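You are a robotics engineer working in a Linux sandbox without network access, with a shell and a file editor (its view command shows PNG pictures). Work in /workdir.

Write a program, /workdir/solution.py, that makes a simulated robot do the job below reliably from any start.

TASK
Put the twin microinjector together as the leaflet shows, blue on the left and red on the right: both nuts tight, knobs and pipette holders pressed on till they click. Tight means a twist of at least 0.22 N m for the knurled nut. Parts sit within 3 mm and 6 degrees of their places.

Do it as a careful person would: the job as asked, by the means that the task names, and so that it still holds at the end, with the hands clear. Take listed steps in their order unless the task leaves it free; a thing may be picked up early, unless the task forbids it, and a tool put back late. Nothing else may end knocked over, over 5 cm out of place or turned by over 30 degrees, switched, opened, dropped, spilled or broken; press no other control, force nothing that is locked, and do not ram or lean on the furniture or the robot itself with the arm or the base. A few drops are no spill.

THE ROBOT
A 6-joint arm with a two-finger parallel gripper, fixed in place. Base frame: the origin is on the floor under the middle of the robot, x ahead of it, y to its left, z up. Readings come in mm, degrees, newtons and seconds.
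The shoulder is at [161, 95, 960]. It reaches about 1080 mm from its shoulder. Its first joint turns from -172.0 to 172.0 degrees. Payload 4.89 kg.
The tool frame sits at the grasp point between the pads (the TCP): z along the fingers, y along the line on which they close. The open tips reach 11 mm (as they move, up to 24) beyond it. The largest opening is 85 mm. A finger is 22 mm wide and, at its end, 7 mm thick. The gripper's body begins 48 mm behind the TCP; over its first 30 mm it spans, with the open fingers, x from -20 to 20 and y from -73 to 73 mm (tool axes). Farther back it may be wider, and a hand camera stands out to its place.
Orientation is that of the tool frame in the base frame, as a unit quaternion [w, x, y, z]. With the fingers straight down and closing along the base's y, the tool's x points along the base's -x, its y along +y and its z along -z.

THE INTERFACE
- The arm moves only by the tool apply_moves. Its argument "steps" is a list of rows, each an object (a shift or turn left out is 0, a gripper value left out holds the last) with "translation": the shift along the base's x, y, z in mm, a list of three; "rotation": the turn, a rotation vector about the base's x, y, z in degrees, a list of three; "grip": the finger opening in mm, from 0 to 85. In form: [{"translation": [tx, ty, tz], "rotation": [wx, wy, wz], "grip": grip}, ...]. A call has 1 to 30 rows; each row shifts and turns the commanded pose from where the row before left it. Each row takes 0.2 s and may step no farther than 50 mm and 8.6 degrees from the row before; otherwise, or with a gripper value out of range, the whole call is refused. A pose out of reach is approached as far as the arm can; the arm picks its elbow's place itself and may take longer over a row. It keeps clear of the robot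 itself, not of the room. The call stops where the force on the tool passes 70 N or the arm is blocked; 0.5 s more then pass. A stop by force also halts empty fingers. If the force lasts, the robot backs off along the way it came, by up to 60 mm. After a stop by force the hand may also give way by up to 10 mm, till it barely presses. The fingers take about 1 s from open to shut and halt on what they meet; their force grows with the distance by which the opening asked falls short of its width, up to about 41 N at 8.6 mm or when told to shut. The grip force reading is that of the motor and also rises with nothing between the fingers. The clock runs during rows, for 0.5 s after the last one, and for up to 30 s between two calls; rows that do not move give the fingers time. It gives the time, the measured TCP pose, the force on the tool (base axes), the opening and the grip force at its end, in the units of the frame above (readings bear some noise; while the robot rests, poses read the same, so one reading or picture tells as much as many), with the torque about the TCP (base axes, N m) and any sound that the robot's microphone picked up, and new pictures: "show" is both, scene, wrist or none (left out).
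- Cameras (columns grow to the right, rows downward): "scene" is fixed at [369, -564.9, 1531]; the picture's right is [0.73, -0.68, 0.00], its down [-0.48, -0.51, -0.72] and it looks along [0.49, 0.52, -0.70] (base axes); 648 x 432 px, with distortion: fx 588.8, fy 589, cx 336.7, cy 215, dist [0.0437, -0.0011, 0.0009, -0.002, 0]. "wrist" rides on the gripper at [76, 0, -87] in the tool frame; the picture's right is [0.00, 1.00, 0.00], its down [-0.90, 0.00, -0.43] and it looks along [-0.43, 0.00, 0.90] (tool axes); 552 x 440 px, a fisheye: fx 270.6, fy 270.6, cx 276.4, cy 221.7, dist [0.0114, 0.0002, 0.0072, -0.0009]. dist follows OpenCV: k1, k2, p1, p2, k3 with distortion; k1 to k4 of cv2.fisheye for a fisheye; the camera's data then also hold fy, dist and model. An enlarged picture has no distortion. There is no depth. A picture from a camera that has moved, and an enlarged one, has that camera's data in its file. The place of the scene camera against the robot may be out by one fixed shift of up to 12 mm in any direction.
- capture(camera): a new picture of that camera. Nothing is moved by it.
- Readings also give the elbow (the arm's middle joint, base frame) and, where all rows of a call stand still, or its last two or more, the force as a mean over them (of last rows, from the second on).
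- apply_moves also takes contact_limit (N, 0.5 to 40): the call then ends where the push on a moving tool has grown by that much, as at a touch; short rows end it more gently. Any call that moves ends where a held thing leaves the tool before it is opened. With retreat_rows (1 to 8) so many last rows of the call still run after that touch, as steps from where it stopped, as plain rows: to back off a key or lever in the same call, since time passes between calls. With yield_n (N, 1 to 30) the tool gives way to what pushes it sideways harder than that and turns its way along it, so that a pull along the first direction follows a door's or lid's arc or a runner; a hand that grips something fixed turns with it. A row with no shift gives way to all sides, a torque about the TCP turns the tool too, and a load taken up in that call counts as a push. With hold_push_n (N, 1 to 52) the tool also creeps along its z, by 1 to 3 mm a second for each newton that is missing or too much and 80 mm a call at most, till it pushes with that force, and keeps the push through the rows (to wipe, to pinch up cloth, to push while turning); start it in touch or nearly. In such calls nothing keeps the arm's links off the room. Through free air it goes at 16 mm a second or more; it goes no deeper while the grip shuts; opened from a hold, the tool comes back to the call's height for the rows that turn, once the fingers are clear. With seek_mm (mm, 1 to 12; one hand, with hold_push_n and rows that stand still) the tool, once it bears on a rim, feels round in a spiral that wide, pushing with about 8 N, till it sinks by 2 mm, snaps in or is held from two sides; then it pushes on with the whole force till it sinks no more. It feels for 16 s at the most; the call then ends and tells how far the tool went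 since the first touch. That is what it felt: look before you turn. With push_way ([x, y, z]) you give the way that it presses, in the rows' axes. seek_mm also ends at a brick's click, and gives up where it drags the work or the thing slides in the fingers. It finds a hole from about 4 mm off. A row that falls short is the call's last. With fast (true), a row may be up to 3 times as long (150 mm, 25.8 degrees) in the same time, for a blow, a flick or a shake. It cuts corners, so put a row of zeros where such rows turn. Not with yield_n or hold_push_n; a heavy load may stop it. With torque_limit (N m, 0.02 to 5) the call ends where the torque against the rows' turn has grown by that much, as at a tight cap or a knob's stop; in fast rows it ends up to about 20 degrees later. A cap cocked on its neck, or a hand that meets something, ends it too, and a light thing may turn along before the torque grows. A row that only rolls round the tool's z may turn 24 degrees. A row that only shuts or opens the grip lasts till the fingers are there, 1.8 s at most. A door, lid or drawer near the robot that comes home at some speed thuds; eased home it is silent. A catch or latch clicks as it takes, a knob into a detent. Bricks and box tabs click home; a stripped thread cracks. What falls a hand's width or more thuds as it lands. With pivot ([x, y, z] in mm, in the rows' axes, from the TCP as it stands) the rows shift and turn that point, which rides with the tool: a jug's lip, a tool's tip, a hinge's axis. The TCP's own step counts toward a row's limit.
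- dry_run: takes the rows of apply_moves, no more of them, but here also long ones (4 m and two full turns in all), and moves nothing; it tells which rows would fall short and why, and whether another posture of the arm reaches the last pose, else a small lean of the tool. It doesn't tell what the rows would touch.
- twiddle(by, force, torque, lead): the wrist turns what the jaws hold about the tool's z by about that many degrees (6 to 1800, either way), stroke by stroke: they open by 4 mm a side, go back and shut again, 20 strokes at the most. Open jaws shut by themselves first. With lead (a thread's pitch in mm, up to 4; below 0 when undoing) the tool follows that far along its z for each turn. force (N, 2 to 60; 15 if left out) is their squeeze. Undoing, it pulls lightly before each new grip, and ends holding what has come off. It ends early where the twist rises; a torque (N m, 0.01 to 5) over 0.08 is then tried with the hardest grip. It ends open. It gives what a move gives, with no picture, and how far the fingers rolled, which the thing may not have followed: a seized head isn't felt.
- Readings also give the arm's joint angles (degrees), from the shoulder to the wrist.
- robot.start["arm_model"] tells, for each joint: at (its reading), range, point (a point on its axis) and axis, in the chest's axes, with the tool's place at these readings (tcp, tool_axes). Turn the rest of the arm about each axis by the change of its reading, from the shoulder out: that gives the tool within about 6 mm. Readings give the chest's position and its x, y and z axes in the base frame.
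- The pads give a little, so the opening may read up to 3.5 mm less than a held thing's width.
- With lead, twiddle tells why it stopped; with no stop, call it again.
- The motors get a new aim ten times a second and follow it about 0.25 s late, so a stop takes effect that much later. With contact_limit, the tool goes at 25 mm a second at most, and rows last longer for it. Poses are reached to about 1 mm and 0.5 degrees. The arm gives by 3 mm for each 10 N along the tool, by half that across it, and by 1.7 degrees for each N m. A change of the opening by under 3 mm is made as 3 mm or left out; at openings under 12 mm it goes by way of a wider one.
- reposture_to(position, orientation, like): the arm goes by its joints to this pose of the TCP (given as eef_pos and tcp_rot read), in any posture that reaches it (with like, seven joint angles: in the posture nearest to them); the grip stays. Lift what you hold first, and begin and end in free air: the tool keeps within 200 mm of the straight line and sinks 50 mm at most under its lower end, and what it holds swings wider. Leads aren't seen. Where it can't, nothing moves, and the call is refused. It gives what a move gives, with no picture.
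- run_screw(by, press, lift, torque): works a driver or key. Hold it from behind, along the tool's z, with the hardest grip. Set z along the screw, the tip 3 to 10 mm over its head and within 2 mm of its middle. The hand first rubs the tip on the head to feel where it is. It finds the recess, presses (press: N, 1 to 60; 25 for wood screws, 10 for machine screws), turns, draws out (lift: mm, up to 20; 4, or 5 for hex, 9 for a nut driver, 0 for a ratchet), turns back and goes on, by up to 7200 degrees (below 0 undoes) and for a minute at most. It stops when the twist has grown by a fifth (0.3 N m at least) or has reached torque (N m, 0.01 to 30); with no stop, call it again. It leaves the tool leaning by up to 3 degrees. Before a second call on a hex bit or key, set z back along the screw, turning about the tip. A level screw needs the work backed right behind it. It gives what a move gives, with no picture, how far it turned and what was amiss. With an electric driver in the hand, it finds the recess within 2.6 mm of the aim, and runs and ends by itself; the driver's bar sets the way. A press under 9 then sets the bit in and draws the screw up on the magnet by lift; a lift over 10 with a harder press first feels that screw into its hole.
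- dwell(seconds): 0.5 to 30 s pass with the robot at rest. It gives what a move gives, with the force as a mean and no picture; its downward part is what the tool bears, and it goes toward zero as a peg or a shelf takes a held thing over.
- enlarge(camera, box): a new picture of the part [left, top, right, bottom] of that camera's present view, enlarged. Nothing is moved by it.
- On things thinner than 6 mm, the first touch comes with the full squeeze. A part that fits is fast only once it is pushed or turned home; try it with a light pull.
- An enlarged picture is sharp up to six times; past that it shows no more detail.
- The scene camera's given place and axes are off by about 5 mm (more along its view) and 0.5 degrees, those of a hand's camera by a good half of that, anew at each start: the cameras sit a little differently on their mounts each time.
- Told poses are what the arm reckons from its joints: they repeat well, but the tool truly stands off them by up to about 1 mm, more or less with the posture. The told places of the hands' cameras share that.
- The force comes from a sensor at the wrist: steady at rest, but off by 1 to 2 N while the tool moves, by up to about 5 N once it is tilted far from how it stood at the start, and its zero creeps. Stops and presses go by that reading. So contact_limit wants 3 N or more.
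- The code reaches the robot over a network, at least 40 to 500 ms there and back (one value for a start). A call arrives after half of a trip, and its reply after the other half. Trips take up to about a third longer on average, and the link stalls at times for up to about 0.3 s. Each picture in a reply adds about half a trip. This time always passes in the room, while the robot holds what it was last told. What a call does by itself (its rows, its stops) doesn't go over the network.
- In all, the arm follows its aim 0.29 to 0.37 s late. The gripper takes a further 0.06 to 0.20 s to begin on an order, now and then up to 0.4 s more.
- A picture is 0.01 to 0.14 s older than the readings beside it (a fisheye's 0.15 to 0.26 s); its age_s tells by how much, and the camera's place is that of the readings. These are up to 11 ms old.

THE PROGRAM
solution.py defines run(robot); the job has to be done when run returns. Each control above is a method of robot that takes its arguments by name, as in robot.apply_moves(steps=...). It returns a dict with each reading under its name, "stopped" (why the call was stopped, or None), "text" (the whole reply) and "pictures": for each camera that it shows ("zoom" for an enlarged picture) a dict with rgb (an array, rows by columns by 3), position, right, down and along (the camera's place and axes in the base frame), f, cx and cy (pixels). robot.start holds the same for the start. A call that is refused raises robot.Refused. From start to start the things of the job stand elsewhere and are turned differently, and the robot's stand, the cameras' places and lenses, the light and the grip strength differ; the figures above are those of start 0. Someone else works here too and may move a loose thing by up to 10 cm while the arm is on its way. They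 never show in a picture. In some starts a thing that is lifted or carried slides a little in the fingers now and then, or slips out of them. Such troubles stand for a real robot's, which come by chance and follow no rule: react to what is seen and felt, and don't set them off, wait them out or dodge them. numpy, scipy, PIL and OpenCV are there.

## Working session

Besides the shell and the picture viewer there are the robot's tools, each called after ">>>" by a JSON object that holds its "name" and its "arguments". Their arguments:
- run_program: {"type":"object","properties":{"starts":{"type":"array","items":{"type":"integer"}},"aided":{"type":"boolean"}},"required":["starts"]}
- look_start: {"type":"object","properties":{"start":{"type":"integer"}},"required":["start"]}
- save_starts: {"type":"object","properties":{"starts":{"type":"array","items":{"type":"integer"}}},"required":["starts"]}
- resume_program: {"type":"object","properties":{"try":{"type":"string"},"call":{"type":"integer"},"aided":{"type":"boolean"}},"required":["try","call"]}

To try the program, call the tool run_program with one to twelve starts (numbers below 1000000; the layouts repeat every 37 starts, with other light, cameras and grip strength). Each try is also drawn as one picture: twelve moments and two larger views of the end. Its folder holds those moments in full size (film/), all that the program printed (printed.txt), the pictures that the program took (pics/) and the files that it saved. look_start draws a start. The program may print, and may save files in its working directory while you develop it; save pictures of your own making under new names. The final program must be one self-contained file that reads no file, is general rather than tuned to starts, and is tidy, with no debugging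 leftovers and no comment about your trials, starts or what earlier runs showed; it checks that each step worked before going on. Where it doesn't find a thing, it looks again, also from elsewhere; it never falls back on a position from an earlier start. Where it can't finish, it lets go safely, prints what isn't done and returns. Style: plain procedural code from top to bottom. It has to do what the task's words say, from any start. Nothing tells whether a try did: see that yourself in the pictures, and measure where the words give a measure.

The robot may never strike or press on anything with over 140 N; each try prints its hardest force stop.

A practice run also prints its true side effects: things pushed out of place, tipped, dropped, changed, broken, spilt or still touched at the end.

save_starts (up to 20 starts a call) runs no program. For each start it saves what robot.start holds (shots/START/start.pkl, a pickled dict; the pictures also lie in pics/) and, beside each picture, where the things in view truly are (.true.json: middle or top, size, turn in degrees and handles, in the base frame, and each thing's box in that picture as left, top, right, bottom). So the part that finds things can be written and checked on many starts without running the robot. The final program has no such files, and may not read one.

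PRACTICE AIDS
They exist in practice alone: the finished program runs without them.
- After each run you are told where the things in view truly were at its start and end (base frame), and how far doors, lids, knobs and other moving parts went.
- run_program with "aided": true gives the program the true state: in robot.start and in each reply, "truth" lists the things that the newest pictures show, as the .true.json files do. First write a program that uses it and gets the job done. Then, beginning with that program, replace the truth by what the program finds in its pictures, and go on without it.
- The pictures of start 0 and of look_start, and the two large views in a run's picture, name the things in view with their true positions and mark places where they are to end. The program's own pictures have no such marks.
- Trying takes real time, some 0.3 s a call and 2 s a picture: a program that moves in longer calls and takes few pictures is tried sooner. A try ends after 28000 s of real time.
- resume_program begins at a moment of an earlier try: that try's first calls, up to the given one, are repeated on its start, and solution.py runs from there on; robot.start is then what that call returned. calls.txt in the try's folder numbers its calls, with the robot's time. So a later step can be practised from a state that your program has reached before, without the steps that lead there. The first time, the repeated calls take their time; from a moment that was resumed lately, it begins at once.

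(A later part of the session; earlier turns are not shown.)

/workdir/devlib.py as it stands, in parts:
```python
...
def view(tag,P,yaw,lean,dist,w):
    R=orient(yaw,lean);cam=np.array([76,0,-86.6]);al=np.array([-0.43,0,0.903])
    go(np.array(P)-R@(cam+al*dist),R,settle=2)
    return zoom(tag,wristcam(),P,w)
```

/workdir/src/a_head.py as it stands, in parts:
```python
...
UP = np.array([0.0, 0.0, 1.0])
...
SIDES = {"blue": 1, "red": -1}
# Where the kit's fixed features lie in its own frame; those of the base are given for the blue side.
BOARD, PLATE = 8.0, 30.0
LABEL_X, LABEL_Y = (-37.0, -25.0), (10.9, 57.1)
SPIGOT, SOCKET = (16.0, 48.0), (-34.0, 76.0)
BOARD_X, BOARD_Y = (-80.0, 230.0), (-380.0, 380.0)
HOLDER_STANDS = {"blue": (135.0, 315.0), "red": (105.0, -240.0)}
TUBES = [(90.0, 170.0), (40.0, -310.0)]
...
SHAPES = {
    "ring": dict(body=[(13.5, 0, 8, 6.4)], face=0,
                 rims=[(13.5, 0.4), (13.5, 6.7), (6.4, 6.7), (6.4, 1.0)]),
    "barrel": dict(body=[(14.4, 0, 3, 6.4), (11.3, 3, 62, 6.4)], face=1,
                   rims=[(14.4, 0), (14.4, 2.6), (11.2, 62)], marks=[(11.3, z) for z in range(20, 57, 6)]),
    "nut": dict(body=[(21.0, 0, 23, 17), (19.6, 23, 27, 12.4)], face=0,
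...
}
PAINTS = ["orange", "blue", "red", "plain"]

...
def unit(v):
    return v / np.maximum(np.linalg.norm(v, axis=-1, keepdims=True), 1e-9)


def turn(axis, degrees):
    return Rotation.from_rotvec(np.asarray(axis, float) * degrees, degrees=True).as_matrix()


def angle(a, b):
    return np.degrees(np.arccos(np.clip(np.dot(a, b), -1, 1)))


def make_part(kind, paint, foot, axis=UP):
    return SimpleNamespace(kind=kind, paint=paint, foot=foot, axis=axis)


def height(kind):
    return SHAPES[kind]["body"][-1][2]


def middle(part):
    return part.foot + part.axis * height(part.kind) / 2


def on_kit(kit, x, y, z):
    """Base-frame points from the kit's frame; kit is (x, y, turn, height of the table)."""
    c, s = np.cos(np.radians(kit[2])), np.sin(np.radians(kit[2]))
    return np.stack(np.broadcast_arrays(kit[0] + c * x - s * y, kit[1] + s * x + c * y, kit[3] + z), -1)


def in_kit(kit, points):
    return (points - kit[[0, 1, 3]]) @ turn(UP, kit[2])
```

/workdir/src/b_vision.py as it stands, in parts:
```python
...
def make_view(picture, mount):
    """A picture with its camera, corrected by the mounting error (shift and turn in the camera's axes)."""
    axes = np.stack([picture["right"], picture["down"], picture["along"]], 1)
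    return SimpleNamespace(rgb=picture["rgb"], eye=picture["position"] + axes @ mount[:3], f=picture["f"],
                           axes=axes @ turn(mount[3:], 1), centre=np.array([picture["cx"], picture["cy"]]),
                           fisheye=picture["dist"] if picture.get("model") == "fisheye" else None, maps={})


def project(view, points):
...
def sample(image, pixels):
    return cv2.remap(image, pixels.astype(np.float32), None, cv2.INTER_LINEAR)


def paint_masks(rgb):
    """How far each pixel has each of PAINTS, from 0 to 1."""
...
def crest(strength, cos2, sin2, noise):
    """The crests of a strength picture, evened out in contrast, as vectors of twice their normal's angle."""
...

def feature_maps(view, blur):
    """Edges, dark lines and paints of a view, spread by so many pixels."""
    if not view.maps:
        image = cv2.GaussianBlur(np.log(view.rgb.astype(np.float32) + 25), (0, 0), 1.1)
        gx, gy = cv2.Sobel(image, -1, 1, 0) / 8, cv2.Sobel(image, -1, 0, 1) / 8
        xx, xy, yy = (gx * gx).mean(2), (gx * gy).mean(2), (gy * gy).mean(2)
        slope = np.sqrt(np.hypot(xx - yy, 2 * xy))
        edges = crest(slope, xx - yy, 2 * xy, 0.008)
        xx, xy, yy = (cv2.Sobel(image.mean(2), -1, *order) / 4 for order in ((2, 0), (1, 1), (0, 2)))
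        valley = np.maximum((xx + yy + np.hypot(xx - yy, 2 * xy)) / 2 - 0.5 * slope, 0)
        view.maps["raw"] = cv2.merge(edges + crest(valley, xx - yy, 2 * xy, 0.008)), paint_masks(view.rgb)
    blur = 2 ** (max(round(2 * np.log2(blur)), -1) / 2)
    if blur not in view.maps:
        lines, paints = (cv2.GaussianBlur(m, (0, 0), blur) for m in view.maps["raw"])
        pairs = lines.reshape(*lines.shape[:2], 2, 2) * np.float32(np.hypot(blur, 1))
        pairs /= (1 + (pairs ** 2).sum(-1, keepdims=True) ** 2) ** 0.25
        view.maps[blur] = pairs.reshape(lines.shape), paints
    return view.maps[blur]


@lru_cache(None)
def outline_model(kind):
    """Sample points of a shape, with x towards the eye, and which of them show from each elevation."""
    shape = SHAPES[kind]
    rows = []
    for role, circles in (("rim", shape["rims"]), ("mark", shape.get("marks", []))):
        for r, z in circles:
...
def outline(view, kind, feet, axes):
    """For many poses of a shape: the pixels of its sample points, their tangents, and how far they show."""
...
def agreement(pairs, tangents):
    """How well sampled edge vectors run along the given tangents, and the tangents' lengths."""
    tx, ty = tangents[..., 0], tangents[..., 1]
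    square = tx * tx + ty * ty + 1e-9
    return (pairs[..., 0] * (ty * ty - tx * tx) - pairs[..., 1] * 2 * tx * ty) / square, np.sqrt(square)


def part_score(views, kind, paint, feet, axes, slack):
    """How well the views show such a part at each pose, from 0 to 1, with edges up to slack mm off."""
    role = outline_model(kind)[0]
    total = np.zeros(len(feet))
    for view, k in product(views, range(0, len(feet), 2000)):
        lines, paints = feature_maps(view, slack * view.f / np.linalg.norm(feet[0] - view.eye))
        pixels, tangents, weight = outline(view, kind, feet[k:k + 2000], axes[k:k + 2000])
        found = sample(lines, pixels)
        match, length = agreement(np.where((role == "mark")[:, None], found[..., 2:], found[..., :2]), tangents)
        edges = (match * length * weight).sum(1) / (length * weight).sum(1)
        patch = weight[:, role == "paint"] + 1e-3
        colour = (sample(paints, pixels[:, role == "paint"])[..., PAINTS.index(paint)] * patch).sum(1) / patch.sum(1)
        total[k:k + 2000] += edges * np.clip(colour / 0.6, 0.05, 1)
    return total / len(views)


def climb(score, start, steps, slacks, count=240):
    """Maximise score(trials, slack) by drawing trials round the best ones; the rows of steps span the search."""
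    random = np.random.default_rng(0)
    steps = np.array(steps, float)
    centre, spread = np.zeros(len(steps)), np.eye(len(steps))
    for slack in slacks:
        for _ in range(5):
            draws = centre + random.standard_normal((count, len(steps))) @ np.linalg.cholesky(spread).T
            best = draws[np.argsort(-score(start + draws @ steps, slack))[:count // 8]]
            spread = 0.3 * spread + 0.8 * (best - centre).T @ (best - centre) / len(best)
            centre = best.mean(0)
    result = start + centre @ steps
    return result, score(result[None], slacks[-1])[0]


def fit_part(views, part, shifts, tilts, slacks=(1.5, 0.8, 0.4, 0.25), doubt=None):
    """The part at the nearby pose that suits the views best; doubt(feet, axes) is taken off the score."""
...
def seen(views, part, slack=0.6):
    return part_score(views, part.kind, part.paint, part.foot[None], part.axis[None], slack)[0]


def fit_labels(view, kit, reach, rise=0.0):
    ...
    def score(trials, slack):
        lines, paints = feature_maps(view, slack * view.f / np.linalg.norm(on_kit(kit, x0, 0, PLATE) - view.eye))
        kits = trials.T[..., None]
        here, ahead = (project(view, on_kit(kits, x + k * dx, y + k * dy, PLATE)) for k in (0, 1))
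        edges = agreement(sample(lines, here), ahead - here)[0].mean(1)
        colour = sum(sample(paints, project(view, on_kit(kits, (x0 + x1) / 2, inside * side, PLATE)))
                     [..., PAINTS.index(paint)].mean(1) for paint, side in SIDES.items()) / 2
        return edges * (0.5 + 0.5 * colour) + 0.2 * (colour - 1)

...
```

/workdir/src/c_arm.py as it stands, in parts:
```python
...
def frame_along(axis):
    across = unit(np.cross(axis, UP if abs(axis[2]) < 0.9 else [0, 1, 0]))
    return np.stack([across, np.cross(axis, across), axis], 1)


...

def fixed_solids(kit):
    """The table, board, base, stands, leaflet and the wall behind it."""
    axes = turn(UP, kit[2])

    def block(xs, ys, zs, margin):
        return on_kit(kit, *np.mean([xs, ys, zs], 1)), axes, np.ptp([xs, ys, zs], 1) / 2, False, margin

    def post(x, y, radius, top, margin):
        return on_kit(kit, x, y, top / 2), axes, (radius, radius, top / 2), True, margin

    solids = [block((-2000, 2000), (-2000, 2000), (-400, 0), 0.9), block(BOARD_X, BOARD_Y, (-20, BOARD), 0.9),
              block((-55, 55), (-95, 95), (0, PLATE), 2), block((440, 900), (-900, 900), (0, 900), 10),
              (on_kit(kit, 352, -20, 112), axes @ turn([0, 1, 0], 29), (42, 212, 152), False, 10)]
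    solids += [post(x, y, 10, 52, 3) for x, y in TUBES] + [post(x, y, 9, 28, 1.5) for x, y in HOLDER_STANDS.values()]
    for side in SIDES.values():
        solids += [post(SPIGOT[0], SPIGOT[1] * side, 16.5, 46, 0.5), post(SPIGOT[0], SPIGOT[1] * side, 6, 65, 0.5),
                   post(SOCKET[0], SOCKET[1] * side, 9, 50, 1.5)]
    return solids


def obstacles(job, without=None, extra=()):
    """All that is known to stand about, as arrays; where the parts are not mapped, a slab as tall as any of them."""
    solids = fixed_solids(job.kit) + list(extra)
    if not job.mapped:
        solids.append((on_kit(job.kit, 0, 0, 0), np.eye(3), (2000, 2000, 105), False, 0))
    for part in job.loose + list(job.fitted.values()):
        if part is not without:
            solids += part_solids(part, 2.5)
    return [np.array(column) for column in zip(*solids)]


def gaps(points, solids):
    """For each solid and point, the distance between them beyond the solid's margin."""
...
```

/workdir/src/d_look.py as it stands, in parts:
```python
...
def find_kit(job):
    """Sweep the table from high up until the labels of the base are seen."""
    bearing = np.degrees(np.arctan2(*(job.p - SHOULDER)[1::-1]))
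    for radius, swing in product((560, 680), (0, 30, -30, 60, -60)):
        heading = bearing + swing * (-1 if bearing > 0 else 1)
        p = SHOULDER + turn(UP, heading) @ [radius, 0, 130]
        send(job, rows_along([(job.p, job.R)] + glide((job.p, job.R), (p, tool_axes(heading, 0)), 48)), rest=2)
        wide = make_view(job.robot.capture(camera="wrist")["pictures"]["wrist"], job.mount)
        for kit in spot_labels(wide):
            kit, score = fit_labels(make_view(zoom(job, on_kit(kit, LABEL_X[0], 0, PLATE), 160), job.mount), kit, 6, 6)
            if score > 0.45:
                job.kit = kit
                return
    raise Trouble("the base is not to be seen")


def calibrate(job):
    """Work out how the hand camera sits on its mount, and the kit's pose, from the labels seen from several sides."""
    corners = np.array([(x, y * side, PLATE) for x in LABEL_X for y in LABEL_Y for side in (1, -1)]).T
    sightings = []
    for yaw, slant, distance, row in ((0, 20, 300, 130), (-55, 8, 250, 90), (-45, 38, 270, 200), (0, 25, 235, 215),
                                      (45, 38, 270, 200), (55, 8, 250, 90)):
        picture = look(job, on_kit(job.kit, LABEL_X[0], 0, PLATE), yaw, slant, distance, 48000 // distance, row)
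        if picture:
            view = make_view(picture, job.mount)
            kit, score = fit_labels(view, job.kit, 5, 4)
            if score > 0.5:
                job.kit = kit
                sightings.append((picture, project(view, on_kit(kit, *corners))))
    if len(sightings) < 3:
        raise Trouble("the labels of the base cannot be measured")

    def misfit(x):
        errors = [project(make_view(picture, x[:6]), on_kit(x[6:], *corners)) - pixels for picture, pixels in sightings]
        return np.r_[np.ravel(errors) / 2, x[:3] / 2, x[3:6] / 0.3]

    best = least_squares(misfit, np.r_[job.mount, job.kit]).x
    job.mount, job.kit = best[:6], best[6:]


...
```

>>> {"name": "run_program", "arguments": {"starts": [1,9], "aided": true}}

```text
start 1: the program ran to its end; ended at 90 s after 63 calls; force stops 0; side effects: none; picture: runs/013_start1/film.png
truly, at the start (base frame, mm): seal ring middle [662.0, -156.0, 744.0], turned 158.0 degrees; injector barrel middle [958.0, -70.0, 774.0], turned -174.0 degrees; blue piston middle [960.0, 246.0, 774.0], turned -127.0 degrees; seal ring middle [687.0, -332.0, 747.0], turned 167.0 degrees; injector barrel middle [739.0, -456.0, 774.0], turned -9.0 degrees; red piston middle [954.0, -376.0, 774.0], turned -59.0 degrees; knurled nut middle [785.0, 310.0, 754.0], turned 32.0 degrees; blue knob middle [801.0, 154.0, 752.0], turned 1.0 degrees; blue pipette holder middle [885.0, 235.0, 793.0], turned -90.0 degrees; knurled nut middle [849.0, -156.0, 756.0], turned -147.0 degrees; red knob middle [900.0, -410.0, 752.0], turned -179.0 degrees; red pipette holder middle [855.0, -320.0, 793.0], turned -90.0 degrees
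truly, at the end (base frame, mm): seal ring middle [662.0, -156.0, 744.0], turned 158.0 degrees; injector barrel middle [958.0, -70.0, 774.0], turned -174.0 degrees; blue piston middle [960.0, 246.0, 774.0], turned -127.0 degrees; seal ring middle [687.0, -332.0, 747.0], turned 167.0 degrees; injector barrel middle [739.0, -456.0, 774.0], turned -9.0 degrees; knurled nut middle [785.0, 310.0, 754.0], turned 32.0 degrees; blue knob middle [801.0, 154.0, 752.0], turned 1.0 degrees; blue pipette holder middle [885.0, 235.0, 793.0], turned -90.0 degrees; knurled nut middle [849.0, -156.0, 756.0], turned -147.0 degrees; injector base middle [750.0, -80.0, 771.0], turned -90.0 degrees

start 9: the program ran to its end; ended at 105 s after 65 calls; force stops 0; side effects: none; picture: runs/013_start9/film.png
truly, at the start (base frame, mm): seal ring middle [657.0, -287.0, 746.0], turned -17.0 degrees; injector barrel middle [977.0, -304.0, 774.0], turned -150.0 degrees; blue piston middle [750.0, -440.0, 774.0], turned 68.0 degrees; seal ring middle [400.0, -788.0, 739.0], turned -92.0 degrees; injector barrel middle [557.0, -712.0, 774.0], turned 72.0 degrees; red piston middle [578.0, -636.0, 774.0], turned -147.0 degrees; knurled nut middle [844.0, -313.0, 756.0], turned 147.0 degrees; blue knob middle [895.0, -464.0, 752.0], turned 146.0 degrees; blue pipette holder middle [933.0, -318.0, 793.0], turned -135.0 degrees; knurled nut middle [630.0, -587.0, 756.0], turned 31.0 degrees; red knob middle [472.0, -733.0, 752.0], turned -99.0 degrees; red pipette holder middle [520.0, -689.0, 793.0], turned -135.0 degrees
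truly, at the end (base frame, mm): seal ring middle [657.0, -287.0, 746.0], turned -17.0 degrees; injector barrel middle [977.0, -304.0, 774.0], turned -150.0 degrees; blue piston middle [750.0, -440.0, 774.0], turned 68.0 degrees; seal ring middle [400.0, -788.0, 739.0], turned -92.0 degrees; injector barrel middle [557.0, -712.0, 774.0], turned 72.0 degrees; red piston middle [578.0, -636.0, 774.0], turned -147.0 degrees; knurled nut middle [844.0, -313.0, 756.0], turned 147.0 degrees; blue knob middle [895.0, -464.0, 752.0], turned 146.0 degrees; blue pipette holder middle [933.0, -318.0, 793.0], turned -135.0 degrees; knurled nut middle [630.0, -587.0, 756.0], turned 31.0 degrees; red knob middle [472.0, -733.0, 752.0], turned -99.0 degrees; red pipette holder middle [520.0, -689.0, 793.0], turned -135.0 degrees; injector base middle [615.0, -445.0, 771.0], turned -135.0 degrees
```

```bash
cd /workdir; cat runs/013_start1/log.txt runs/013_start9/log.txt runs/013_start*/printed.txt; du -sh runs/013*; df -h . | tail -1
cat > dv.py <<'E'
import pickle,sys,time,glob
for f in sorted(glob.glob('/workdir/src/[a-y]_*.py')): exec(compile(open(f).read(),f,'exec'))
np.set_printoptions(precision=2,suppress=True,linewidth=170)
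def mk(kind,paint,foot,axis=UP): return SimpleNamespace(kind=kind,paint=paint,foot=np.array(foot,float),axis=np.array(axis,float))
def load(run):
    D=pickle.load(open(f'/workdir/runs/{run}/dev.pkl','rb'))
    for p in D['pics']: p['rgb']=cv2.imdecode(p['rgb'],1)
    return D
def draw(view,parts,k=1):
    im=cv2.resize(view.rgb,None,fx=k,fy=k,interpolation=cv2.INTER_CUBIC).copy()
    for p in parts:
        px,t,w=outline(view,p.kind,p.foot[None],p.axis[None]);role=outline_model(p.kind)[0]
        for q,tt,ww,ro in zip(px[0],t[0],w[0],role):
            if ww>.3 and ro!='paint' and np.abs(q).max()<3000:
                d=unit(tt)*2.5;q=(q+.5)*k-.5
                cv2.line(im,tuple(((q-d)*16).astype(int)),tuple(((q+d)*16).astype(int)),(0,255,0),1,cv2.LINE_AA,4)
    return im
def sheet(ims,nc,out='/workdir/pics/m.png',k=1):
    h=max(i.shape[0] for i in ims);w=max(i.shape[1] for i in ims)
    W=np.zeros((h*((len(ims)+nc-1)//nc),w*nc,3),np.uint8)
    for j,i in enumerate(ims): W[(j//nc)*h:(j//nc)*h+i.shape[0],(j%nc)*w:(j%nc)*w+i.shape[1]]=i
    if k!=1: W=cv2.resize(W,None,fx=k,fy=k,interpolation=cv2.INTER_AREA)
    cv2.imwrite(out,W[...,::-1])
E
python - <<'E'
from dv import *
D=load('013_start1');P=D['pics'][D['first']:]
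print(len(P),P[0]['truth'][:2],D['start_truth'][:1]);print([len(p['truth'] or []) for p in P])
sheet([p['rgb'] for p in P],6,k=.45)
E
```

```text
[3 p2] kit [756.62 -81.2   -0.27 727.48]
[15 p8] cal [750.73 -79.56  -0.   734.09] [ 1.26 -2.88 -3.64  0.25  0.07 -0.22]
[63 p32] real 72.48 cpu 2.95 sim 89.2
[5 p3] kit [ 617.49 -446.69  -44.97  733.95]
[17 p9] cal [ 616.25 -445.95  -45.    733.87] [ 1.27 -1.39 -1.45  0.1  -0.14  0.09]
[65 p33] real 81.7 cpu 3.04 sim 104.0
24M	runs/013_start1
27M	runs/013_start9
/dev/vda        252G  1.6G   80G   2% /
24 [{'name': 'seal ring', 'centre': [662.0, -156.0, 744.0], 'size': [27.0, 27.0, 8.0], 'yaw': 158.0, 'tilt': 24, 'foot_top_z': [733.0, 755.0]}, {'name': 'injector barrel', 'centre': [958.0, -70.0, 774.0], 'size': [29.0, 29.0, 62.0], 'yaw': -174.0, 'tilt': 0, 'foot_top_z': [743.0, 805.0]}] [{'name': 'seal ring', 'centre': [662.0, -156.0, 744.0], 'size': [27.0, 27.0, 8.0], 'yaw': 158.0, 'tilt': 24, 'foot_top_z': [733.0, 755.0]}]
[14, 14, 13, 15, 15, 15, 15, 15, 15, 14, 14, 15, 14, 14, 15, 15, 15, 15, 14, 15, 15, 14, 14, 13]
```

View /workdir/pics/m.png

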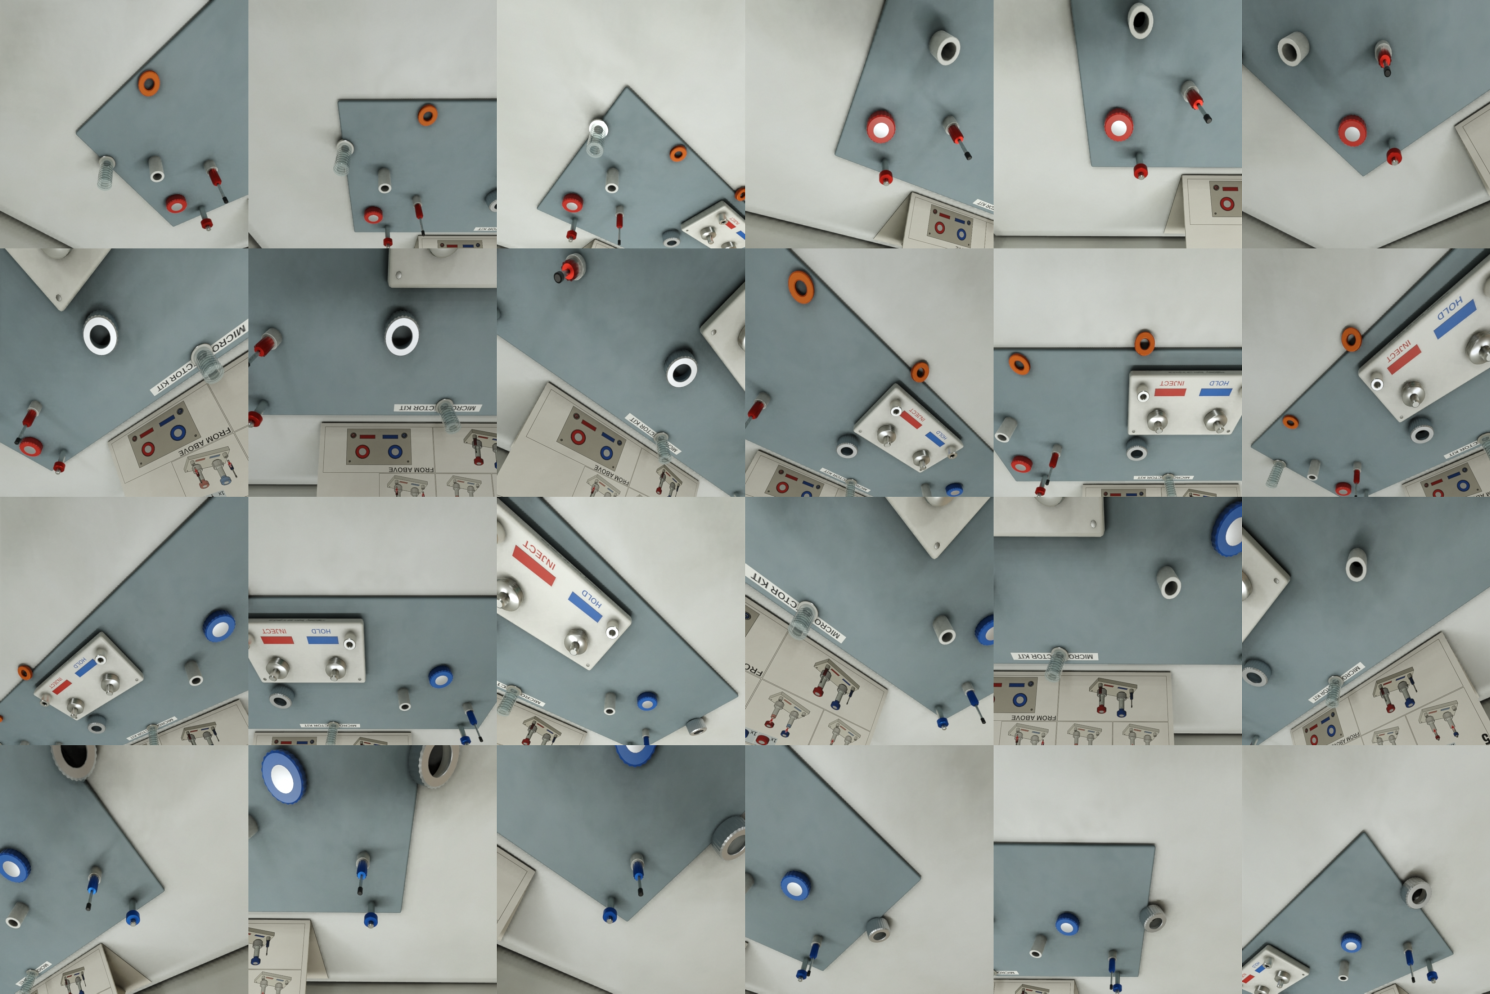

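```bash
cd /workdir && python - <<'E'
from dv import *
for run in ('013_start1','013_start9'):
    D=load(run);P=D['pics'][D['first']:];kit=D['kit']
    V=[make_view(p,D['mount']) for p in P]
    if run=='013_start1':
        for v,p in list(zip(V,P))[:6]: print(in_kit(kit,v.eye),v.f,v.centre,v.rgb.shape,angle(v.axes[:,2],-UP))
    xs,ys=np.meshgrid(np.arange(-160,301,30.),np.arange(-480,481,30.),indexing='ij')
    n=0
    for v in V:
        ok=True
        for z in (5,70):
            q=project(v,on_kit(kit,xs,ys,z));ok=ok&(q>25).all(-1)&(q<np.array(v.rgb.shape[1::-1])-25).all(-1)
        n=n+ok
    print('\n'.join(''.join('%x'%min(k,15) for k in r) for r in n))
E
```

```text
[-141.08 -224.52  301.79] 431.1 [279.6 480.9] (552, 552, 3) 49.21433043293384
[-180.74 -328.67  302.78] 431.1 [276.9 480.6] (552, 552, 3) 49.297558510203054
[-141.17 -435.16  302.  ] 432.2 [282.1 479.2] (552, 552, 3) 49.116851710204465
[  34.54 -396.58  302.3 ] 432.2 [282.1 479.2] (552, 552, 3) 49.20004065640937
[  19.44 -330.5   301.59] 432.2 [279.4 478.9] (552, 552, 3) 49.25263162528643
[  59.14 -223.69  302.51] 432.2 [282.1 479.2] (552, 552, 3) 49.04881547933123
001233321013332101233210123332100
003333333233333313333331333333300
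133333345643333464333346533333331
233334456654444565444456654333332
333444456665555666555566644444332
333344456655554666455566654443333
233335656654555666555456655443332
234666787778668666866877787665432
2566667789876778b876678a877666632
246666789a777789c987788a987666652
245668899997988a89899899998866543
234566657777666767677776756665433
234456566665655767567566765654332
233443466665456766644666665344332
233433456665445565533456564333332
133333445655344565443446544333331
001133321012332101233210113332100
003333333133333303333331333333300
133333335643333464333346533333331
233333456654444565444456654333332
333444446655555666555556654443333
333344456664554666455466654443333
233344556654555666555456656433332
234566777778668666866877786665432
1366667789876778a8776779877666642
246666789a877789c987777a987666642
345668899998a88988888799998866542
334566657777776767567776756665432
234446567665665767566566765644332
233443466665346766754666664334332
233333456664335566644566654333332
133333445644344464554556544333331
```

```bash
cd /workdir && python - <<'E'
from dv import *
a=pickle.load(open('runs/008_start12/shots.pkl','rb'));b=pickle.load(open('runs/010_start12/shots.pkl','rb'));c=pickle.load(open('runs/011_start12/shots.pkl','rb'));d=pickle.load(open('runs/007_start12/shots.pkl','rb'))
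ims=[a[1],a[4],a[7],b[2],c[3],c[1]]
sheet([s[1]['rgb'] for s in ims]+[d[i][1]['rgb'] for i in (13,25,16,28,19,22)],4,k=.7)
E
```

```text
(no output)
```

View /workdir/pics/m.png

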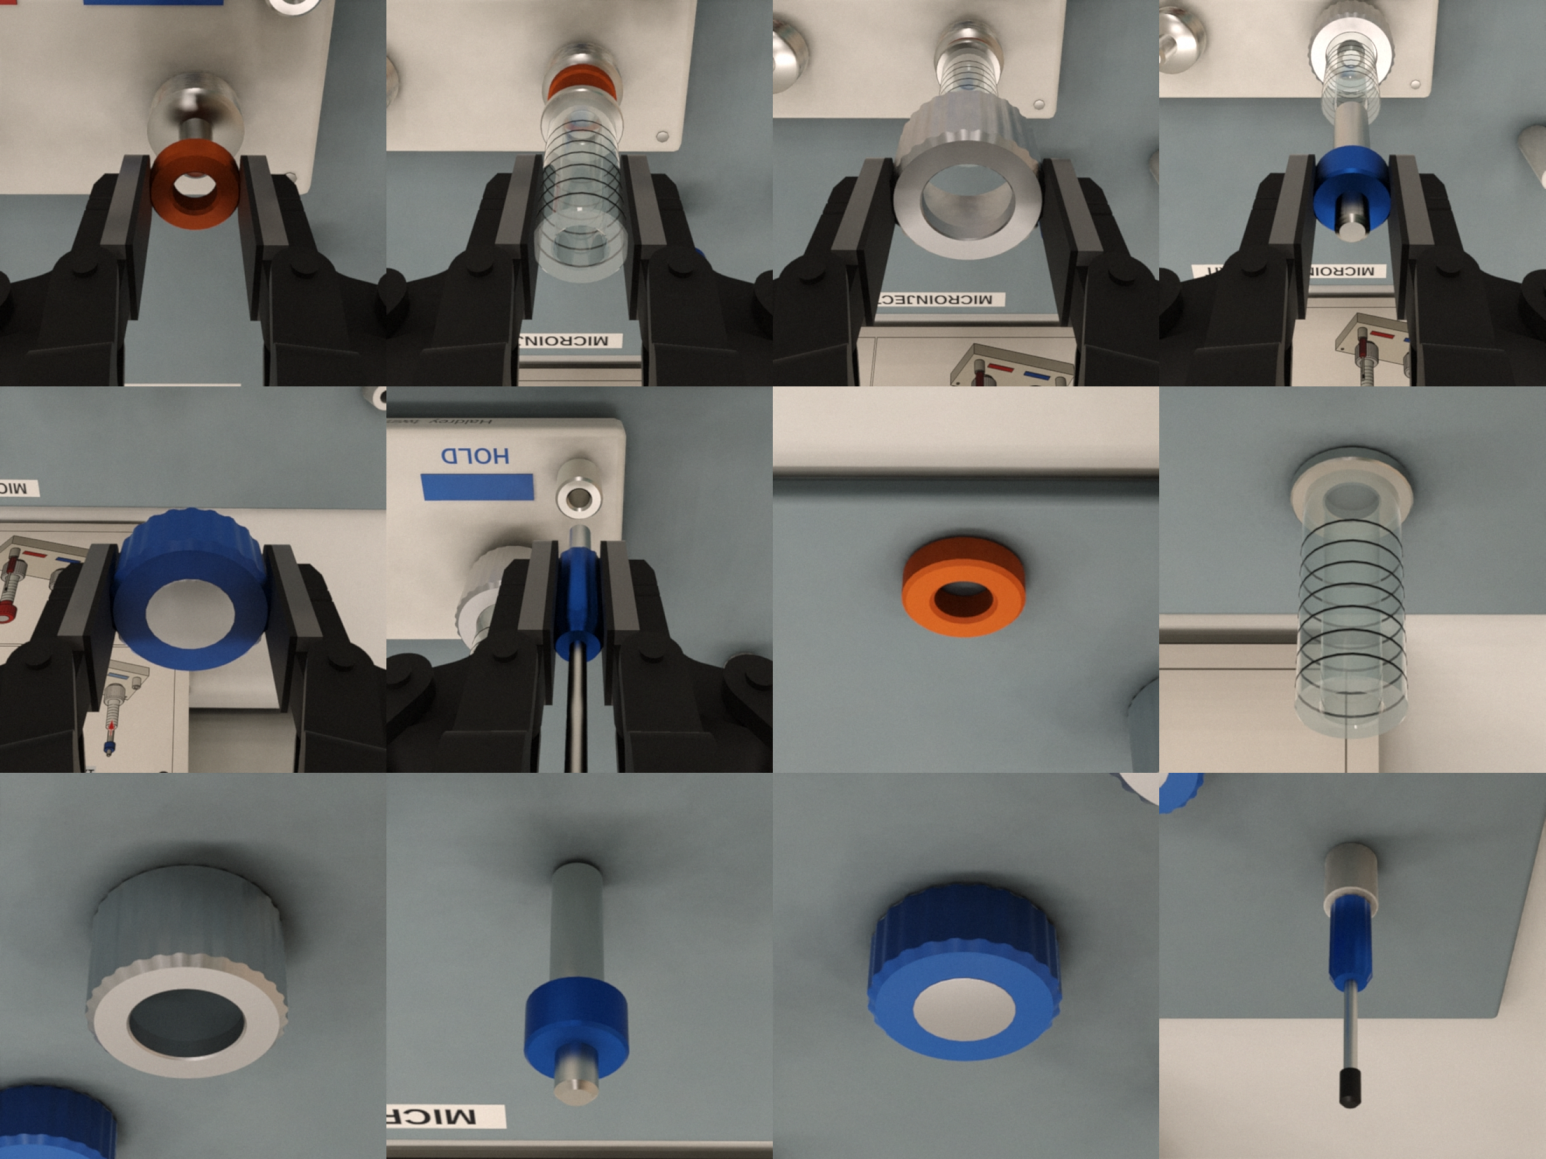

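```bash
cd /workdir && python - <<'E'
v=open('src/b_vision.py').read()
a=v.index('def feature_maps');b=v.index('@lru_cache(None)\ndef outline_model')
v=v[:a]+'''def feature_maps(view, blur):
    """Edges and dark lines of a view, spread by so many pixels, and its paints; all in 255ths."""
    if not view.maps:
        image = cv2.GaussianBlur(np.log(view.rgb.astype(np.float32) + 25), (0, 0), 1.1)
        gx, gy = cv2.Sobel(image, -1, 1, 0) / 8, cv2.Sobel(image, -1, 0, 1) / 8
        xx, xy, yy = (gx * gx).mean(2), (gx * gy).mean(2), (gy * gy).mean(2)
        slope = np.sqrt(np.hypot(xx - yy, 2 * xy))
        edges = crest(slope, xx - yy, 2 * xy, 0.008)
        xx, xy, yy = (cv2.Sobel(image.mean(2), -1, *order) / 4 for order in ((2, 0), (1, 1), (0, 2)))
        valley = np.maximum((xx + yy + np.hypot(xx - yy, 2 * xy)) / 2 - 0.5 * slope, 0)
        view.maps["lines"] = np.int16(255 * cv2.merge(edges + crest(valley, xx - yy, 2 * xy, 0.008)))
        view.maps["paints"] = np.uint8(255 * cv2.GaussianBlur(paint_masks(view.rgb), (0, 0), 1.5))
    blur = 2 ** (max(round(2 * np.log2(blur)), -1) / 2)
    if blur not in view.maps:
        lines = cv2.GaussianBlur(view.maps["lines"] * np.float32(np.hypot(blur, 1) / 255), (0, 0), blur)
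        squares = lines * lines
        damping = 255 / np.sqrt(np.sqrt(1 + (squares[..., ::2] + squares[..., 1::2]) ** 2))
        view.maps[blur] = np.int16(lines * np.repeat(damping, 2, 2))
    return view.maps[blur], view.maps["paints"]


def in_picture(view, pixels):
    return ((pixels > 3) & (pixels < np.array(view.rgb.shape[1::-1]) - 4)).all(-1)


'''+v[b:]
a=v.index('def part_score');b=v.index('def climb')
v=v[:a]+'''def part_score(views, kind, paint, feet, axes, slack):
    """How well the views show such a part at each pose, from 0 to 1, with edges up to slack mm off."""
    role = outline_model(kind)[0]
    total, cover = np.zeros(len(feet)), np.zeros(len(feet))
    middles = feet + axes * height(kind) / 2
    for view in views:
        chosen = np.flatnonzero(in_picture(view, project(view, middles)))
        for batch in (chosen[k:k + 2000] for k in range(0, len(chosen), 2000)):
            lines, paints = feature_maps(view, slack * view.f / np.median((middles[chosen] - view.eye) @ view.axes[:, 2]))
            pixels, tangents, weight = outline(view, kind, feet[batch], axes[batch])
            found = sample(lines, pixels) / np.float32(255)
            match, length = agreement(np.where((role == "mark")[:, None], found[..., 2:], found[..., :2]), tangents)
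            length *= weight / (length * weight).sum(1, keepdims=True)
            patch = weight[:, role == "paint"] + 1e-3
            colour = sample(paints, pixels[:, role == "paint"])[..., PAINTS.index(paint)] / 255
            total[batch] += (match * length).sum(1) * np.clip((colour * patch).sum(1) / patch.sum(1) / 0.6, 0.05, 1)
            cover[batch] += (length * in_picture(view, pixels)).sum(1)
    return total / np.maximum(cover, min(len(views), 3) * 0.9)


'''+v[b:]
v=v.replace("edges = agreement(sample(lines, here), ahead - here)[0].mean(1)","edges = agreement(sample(lines, here) / 255, ahead - here)[0].mean(1)")
v=v.replace("for paint, side in SIDES.items()) / 2\n","for paint, side in SIDES.items()) / 510\n")
open('src/b_vision.py','w').write(v)
E
cat > src/e_find.py <<'E'


def ground(job, points):
    """The height of what lies under each point: the base's plate, the board or the table."""
    x, y, _ = np.moveaxis(in_kit(job.kit, points), -1, 0)
    on_board = (x > BOARD_X[0]) & (x < BOARD_X[1]) & (np.abs(y) < BOARD_Y[1])
    on_plate = (np.abs(in_kit(job.base, points)[..., :2]) < BASE_HALVES).all(-1)
    return job.kit[3] + np.where(on_plate, PLATE, BOARD * on_board)


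def face_middle(kind):
    return np.mean(SHAPES[kind]["body"][SHAPES[kind]["face"]][1:3])


def rest_height(kind, tilt):
    """How high the middle of a part's face lies over the ground when it rests at that tilt."""
    sin, cos = np.sin(np.radians(tilt)), np.cos(np.radians(tilt))
    return max(r * sin - (z - face_middle(kind)) * cos for r, *ends, _ in SHAPES[kind]["body"] for z in ends)


def clutter(views, paint, points):
    """How much curved outline of a paint the views show round each point."""
    total, cover = np.zeros(len(points)), np.zeros(len(points))
    for view in views:
        if paint not in view.maps:
            paints = cv2.dilate(feature_maps(view, 2)[1][..., PAINTS.index(paint)], np.ones((5, 5))) / np.float32(255)
            edges = view.maps["lines"][..., :2] / np.float32(255)
            strength = np.linalg.norm(edges, axis=2)
            spread = cv2.GaussianBlur(cv2.resize(np.dstack([edges, strength]) * (strength ** 2 * paints)[..., None], None,
                                                 fx=0.25, fy=0.25, interpolation=cv2.INTER_AREA), (0, 0), 3.5)
            view.maps[paint] = spread[..., 2] - np.linalg.norm(spread[..., :2], axis=2)
        pixels = project(view, points)
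        inside = in_picture(view, pixels) & ((points - view.eye) @ view.axes[:, 2] > 0)
        columns, rows = np.int32(pixels[inside] / 4).T
        total[inside] += np.sqrt(np.maximum(view.maps[paint][rows, columns], 0))
        cover += inside
    return total / np.maximum(cover, 3)


def settle(job, views, part):
    """Refine a rough pose; a part that all but stands upright on the ground or in its stand is taken to do so."""
    part = fit_part(views, part, np.eye(3) * 2.5, frame_along(part.axis).T[:2] * 7, (2, 1.2, 0.7, 0.4))
    floor = ground(job, part.foot)
    if part.kind == "holder":
        floor = job.kit[3] + STAND_FLOOR
    if angle(part.axis, UP) < 9 and abs(part.foot[2] - floor) < 3:
        return fit_part(views, make_part(part.kind, part.paint, np.r_[middle(part)[:2], floor]), np.eye(3)[:2], [], (0.7, 0.4))
    return part


def candidates(job, views, kind, paint, tilts, area):
    """The few places and poses in an area at which the views best show such a part, best first."""
    spots = on_kit(job.kit, *np.meshgrid(*(np.arange(*span, 3.5) for span in area)), 0).reshape(-1, 3)
    spots[:, 2] = ground(job, spots)
    solids = [column[2:] for column in obstacles(job)]
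    feet, axes = [], []
    for tilt, headings in tilts:
        faces = spots + UP * rest_height(kind, tilt)
        faces = faces[np.argsort(-clutter(views, paint, faces))[:5000 if paint == "plain" else 400]]
        faces = faces[gaps(faces, solids).min(0) > -2]
        for heading in np.linspace(0, 360, headings, endpoint=False):
            axis = turn(UP, job.kit[2] + heading) @ turn([0, 1, 0], tilt) @ UP
            feet.append(faces - axis * face_middle(kind))
            axes.append(np.tile(axis, (len(faces), 1)))
    if kind == "holder":
        feet.append(on_kit(job.kit, *HOLDER_STANDS[paint], STAND_FLOOR)[None])
        axes.append(UP[None])
    feet, axes = np.vstack(feet), np.vstack(axes)
    scores = part_score(views, kind, paint, feet, axes, 2)
    found = []
    for _ in range(PARTS[kind, paint] + len(tilts)):
        best = np.argmax(scores)
        found.append(settle(job, views, make_part(kind, paint, feet[best], axes[best])))
        scores[(np.linalg.norm(feet - feet[best], axis=1) < 20) & (axes @ axes[best] > 0.8)] = -1
    return sorted(found, key=lambda part: -part.score)


def missing(job, kind, paint):
    return PARTS[kind, paint] - sum((p.kind, p.paint) == (kind, paint) for p in job.loose + list(job.fitted.values()))


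def map_parts(job, views, area):
    """Add the parts that the views show to the map: first those that stand, then those that lean or lie."""
    job.mapped = True
    for tilts, share in (([(0, 1)], 0.75), ([(0, 1), (22, 8), (90, 24), (180, 1)], 0.55)):
        for kind, paint in PARTS:
            if missing(job, kind, paint):
                for part in candidates(job, views, kind, paint, tilts, area):
                    free = gaps(middle(part)[None], obstacles(job))[2:].min() > -3
                    log("  cand", kind, paint, round(part.score, 2), in_kit(job.kit, middle(part)), round(angle(part.axis, UP)), free)
                    if missing(job, kind, paint) and free and part.score > share * SHAPES[kind]["score"]:
                        job.loose.append(part)
E
python - <<'E'
h=open('/workdir/src/a_head.py').read()
h=h.replace('BOARD, PLATE = 8.0, 30.0\n','BOARD, PLATE, STAND_FLOOR = 8.0, 30.0, 12.0\nBASE_HALVES = (55.0, 95.0)\n')
h=h.replace('PAINTS = [','''PARTS = {("ring", "orange"): 2, ("knob", "blue"): 1, ("knob", "red"): 1, ("piston", "blue"): 1, ("piston", "red"): 1,
         ("holder", "blue"): 1, ("holder", "red"): 1, ("nut", "plain"): 2, ("barrel", "plain"): 2}
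PAINTS = [''')
for k,s in dict(ring=.55,barrel=.3,nut=.5,piston=.45,knob=.55,holder=.4).items():
    import re
    h=re.sub(r'("%s": dict\(body=.*?face=\d),'%k,r'\1, score=%s,'%s,h)
open('/workdir/src/a_head.py','w').write(h)
c=open('/workdir/src/c_arm.py').read()
a=c.index('def fixed_solids');b=c.index('def obstacles')
c=c[:a]+'''def fixed_solids(kit, base):
    """The table and the board, then the base, the stands, the leaflet and the wall behind it."""
    def block(frame, xs, ys, zs, margin):
        halves = np.ptp([xs, ys, zs], 1) / 2
        return on_kit(frame, *np.mean([xs, ys, zs], 1)), turn(UP, frame[2]), halves, False, margin

    def post(frame, x, y, radius, top, margin):
        return on_kit(frame, x, y, top / 2), np.eye(3), (radius, radius, top / 2), True, margin

    solids = [block(kit, (-2000, 2000), (-2000, 2000), (-400, 0), 0.9), block(kit, BOARD_X, BOARD_Y, (-20, BOARD), 0.9),
              block(base, *np.outer(BASE_HALVES, (-1, 1)), (0, PLATE), 2), block(kit, (440, 900), (-900, 900), (0, 900), 10),
              (on_kit(kit, 352, -20, 112), turn(UP, kit[2]) @ turn([0, 1, 0], 29), (42, 212, 152), False, 10)]
    solids += [post(kit, x, y, 10, 52, 3) for x, y in TUBES]
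    solids += [post(kit, x, y, 9, 28, 1.5) for x, y in HOLDER_STANDS.values()]
    for side in SIDES.values():
        solids += [post(base, x, y * side, radius, top, margin) for (x, y), radius, top, margin in
                   ((SPIGOT, 16.5, 46, 0.5), (SPIGOT, 6, 65, 0.5), (SOCKET, 9, 50, 1.5))]
    return solids


'''+c[b:]
c=c.replace("fixed_solids(job.kit) +","fixed_solids(job.kit, job.base) +")
open('/workdir/src/c_arm.py','w').write(c)
d=open('/workdir/src/d_look.py').read()
d=d.replace("job.kit = kit\n","job.kit = job.base = kit\n").replace("    job.mount, job.kit = best[:6], best[6:]","    job.mount, job.kit, job.base = best[:6], best[6:], best[6:]")
open('/workdir/src/d_look.py','w').write(d)
E
cat >> dv.py <<'E'
def log(*a):
    if VERBOSE: print(*a)
VERBOSE=True
def fake(D): return SimpleNamespace(kit=D['kit'],base=D['kit'],mount=D['mount'],loose=[],fitted={},mapped=False,held=None,gap=85)
KIND={'seal ring':'ring','injector barrel':'barrel','knurled nut':'nut','piston':'piston','knob':'knob','pipette holder':'holder'}
def kind_of(name):
    for k,v in KIND.items():
        if name.endswith(k): return v,('orange' if v=='ring' else name.split()[0] if name.split()[0] in SIDES else 'plain')
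def nearest_truth(part,truth):
    T=[t for t in truth if kind_of(t['name'])==(part.kind,part.paint)]
    return min(T,key=lambda t:np.linalg.norm(middle(part)-t['centre'])) if T else None
E
cat > t3.py <<'E'
from dv import *
for run in sys.argv[1:]:
    D=load(run);job=fake(D);V=[make_view(p,D['mount']) for p in D['pics'][D['first']:D['first']+24]]
    t=time.time();map_parts(job,V,((-160,290),(-480,480)));print(run,time.time()-t,len(job.loose))
    truth=sum((p['truth'] or [] for p in D['pics'][D['first']:D['first']+24]),[])
    for p in job.loose:
        t=nearest_truth(p,truth);print(p.kind,p.paint,round(p.score,2),middle(p)-t['centre'],round(angle(p.axis,UP),1),t['tilt'])
E
python t3.py 013_start1
```

```text
  cand ring orange 0.58 [ -63.94 -251.81   12.  ] 0 True
  cand ring orange 0.5 [-88.59 -75.75   8.69] 24 True
  cand ring orange 0.17 [ -68.42 -249.94   12.76] 29 False
  cand knob blue 0.52 [ 49.78 233.97  17.  ] 0 True
  cand knob blue 0.02 [249.27 332.98   2.47] 31 True
  cand knob red 0.48 [ 148.55 -329.88   17.  ] 0 True
  cand knob red 0.48 [ 148.55 -329.88   17.  ] 0 False
  cand piston blue 0.31 [208.63 325.79  39.  ] 0 True
  cand piston blue 0.1 [ 18.84 232.57  59.12] 28 True
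  cand piston red 0.3 [ 202.51 -296.11   39.  ] 0 True
  cand piston red 0.05 [ 138.16 -338.83   50.21] 31 True
  cand holder blue 0.32 [133.95 314.82  58.  ] 0 True
  cand holder blue 0.05 [203.18 324.47  55.65] 10 True
  cand holder red 0.33 [ 104.12 -240.11   58.  ] 0 True
  cand holder red 0.06 [ 207.79 -298.87   51.24] 13 True
  cand nut plain 0.42 [ 33.62 389.71  18.78] 18 True
  cand nut plain 0.42 [ 97.83 -76.05  21.5 ] 0 True
  cand nut plain 0.22 [ -61.64 -252.22    2.46] 12 True
  cand barrel plain 0.24 [ -12.17 -375.71   39.  ] 0 True
  cand barrel plain 0.17 [206.8   9.9  39. ] 0 True
  cand barrel plain 0.1 [ 98.21 -76.48  29.74] 5 False
  cand piston blue 0.31 [208.63 325.78  39.  ] 0 True
  cand piston blue 0.31 [208.63 325.79  39.  ] 0 False
  cand piston blue 0.31 [208.63 325.79  39.  ] 0 False
  cand piston blue 0.31 [208.63 325.79  39.  ] 0 False
  cand piston blue 0.23 [218.01 325.75  36.26] 30 True
  cand piston red 0.3 [ 202.52 -296.12   39.  ] 0 True
  cand piston red 0.3 [ 202.51 -296.11   39.  ] 0 False
  cand piston red 0.3 [ 202.51 -296.11   39.  ] 0 False
  cand piston red 0.3 [ 202.5  -296.11   39.  ] 0 False
  cand piston red 0.25 [ 215.72 -298.16   40.16] 46 True
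  cand barrel plain 0.17 [206.8   9.9  39. ] 0 True
  cand barrel plain 0.16 [ 40.39 233.23  37.98] 39 True
  cand barrel plain 0.15 [207.31  10.03  39.12] 176 False
  cand barrel plain 0.1 [ 34.09 392.64  29.75] 31 False
  cand barrel plain 0.1 [-97.34 -68.67  32.73] 22 True
  cand barrel plain 0.09 [ 142.96 -333.45   41.08] 30 True
013_start1 60.44431209564209 12
ring orange 0.58 [-0.22  0.64 -0.91] 0.0 0
ring orange 0.5 [ 0.14  0.7  -1.22] 24.4 24
knob blue 0.52 [-0.47  0.41 -0.91] 0.0 0
knob red 0.48 [-0.73  0.55 -0.91] 0.0 0
holder blue 0.32 [-0.3   0.25 -0.91] 0.0 0
holder red 0.33 [-0.16  0.33 -0.91] 0.0 0
nut plain 0.42 [-0.63  0.15 -1.13] 18.2 17
nut plain 0.42 [-0.44  0.39 -0.41] 0.0 0
barrel plain 0.24 [-0.46  0.74 -0.91] 0.0 0
piston blue 0.31 [-0.62  0.22 -0.91] 0.0 0
piston red 0.3 [-0.77  0.32 -0.91] 0.0 0
barrel plain 0.17 [-0.47  0.33 -0.91] 0.0 0
```

```bash
cd /workdir && cat > t4.py <<'E'
from dv import *
ims=[]
for run,ps in (('013_start1',[(957.5,-69.7,742.1),(738.5,-455.3,742.1)]),('013_start9',[(977,-304,742.5),(557,-712,742.5)])):
    D=load(run);job=fake(D);V=[make_view(p,D['mount']) for p in D['pics'][D['first']:D['first']+24]]
    for p in ps:
        b=fit_part(V,mk('barrel','plain',p),np.eye(3)[:2],[],(.7,.4));row=[]
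        for v in V:
            q=project(v,middle(b))
            if (q>45).all() and (q<505).all():
                q=q.astype(int);c=cv2.resize(v.rgb[q[1]-45:q[1]+45,q[0]-45:q[0]+45],None,fx=2.5,fy=2.5,interpolation=cv2.INTER_CUBIC)
                cv2.putText(c,'%.2f %d'%(seen([v],b),angle(unit(v.eye-middle(b)),UP)),(3,15),0,.5,(255,0,0),1);row.append(c)
        ims+=(row+[row[0]*0]*6)[:6]
sheet(ims,6)
E
python t4.py
```

```text
(no output)
```

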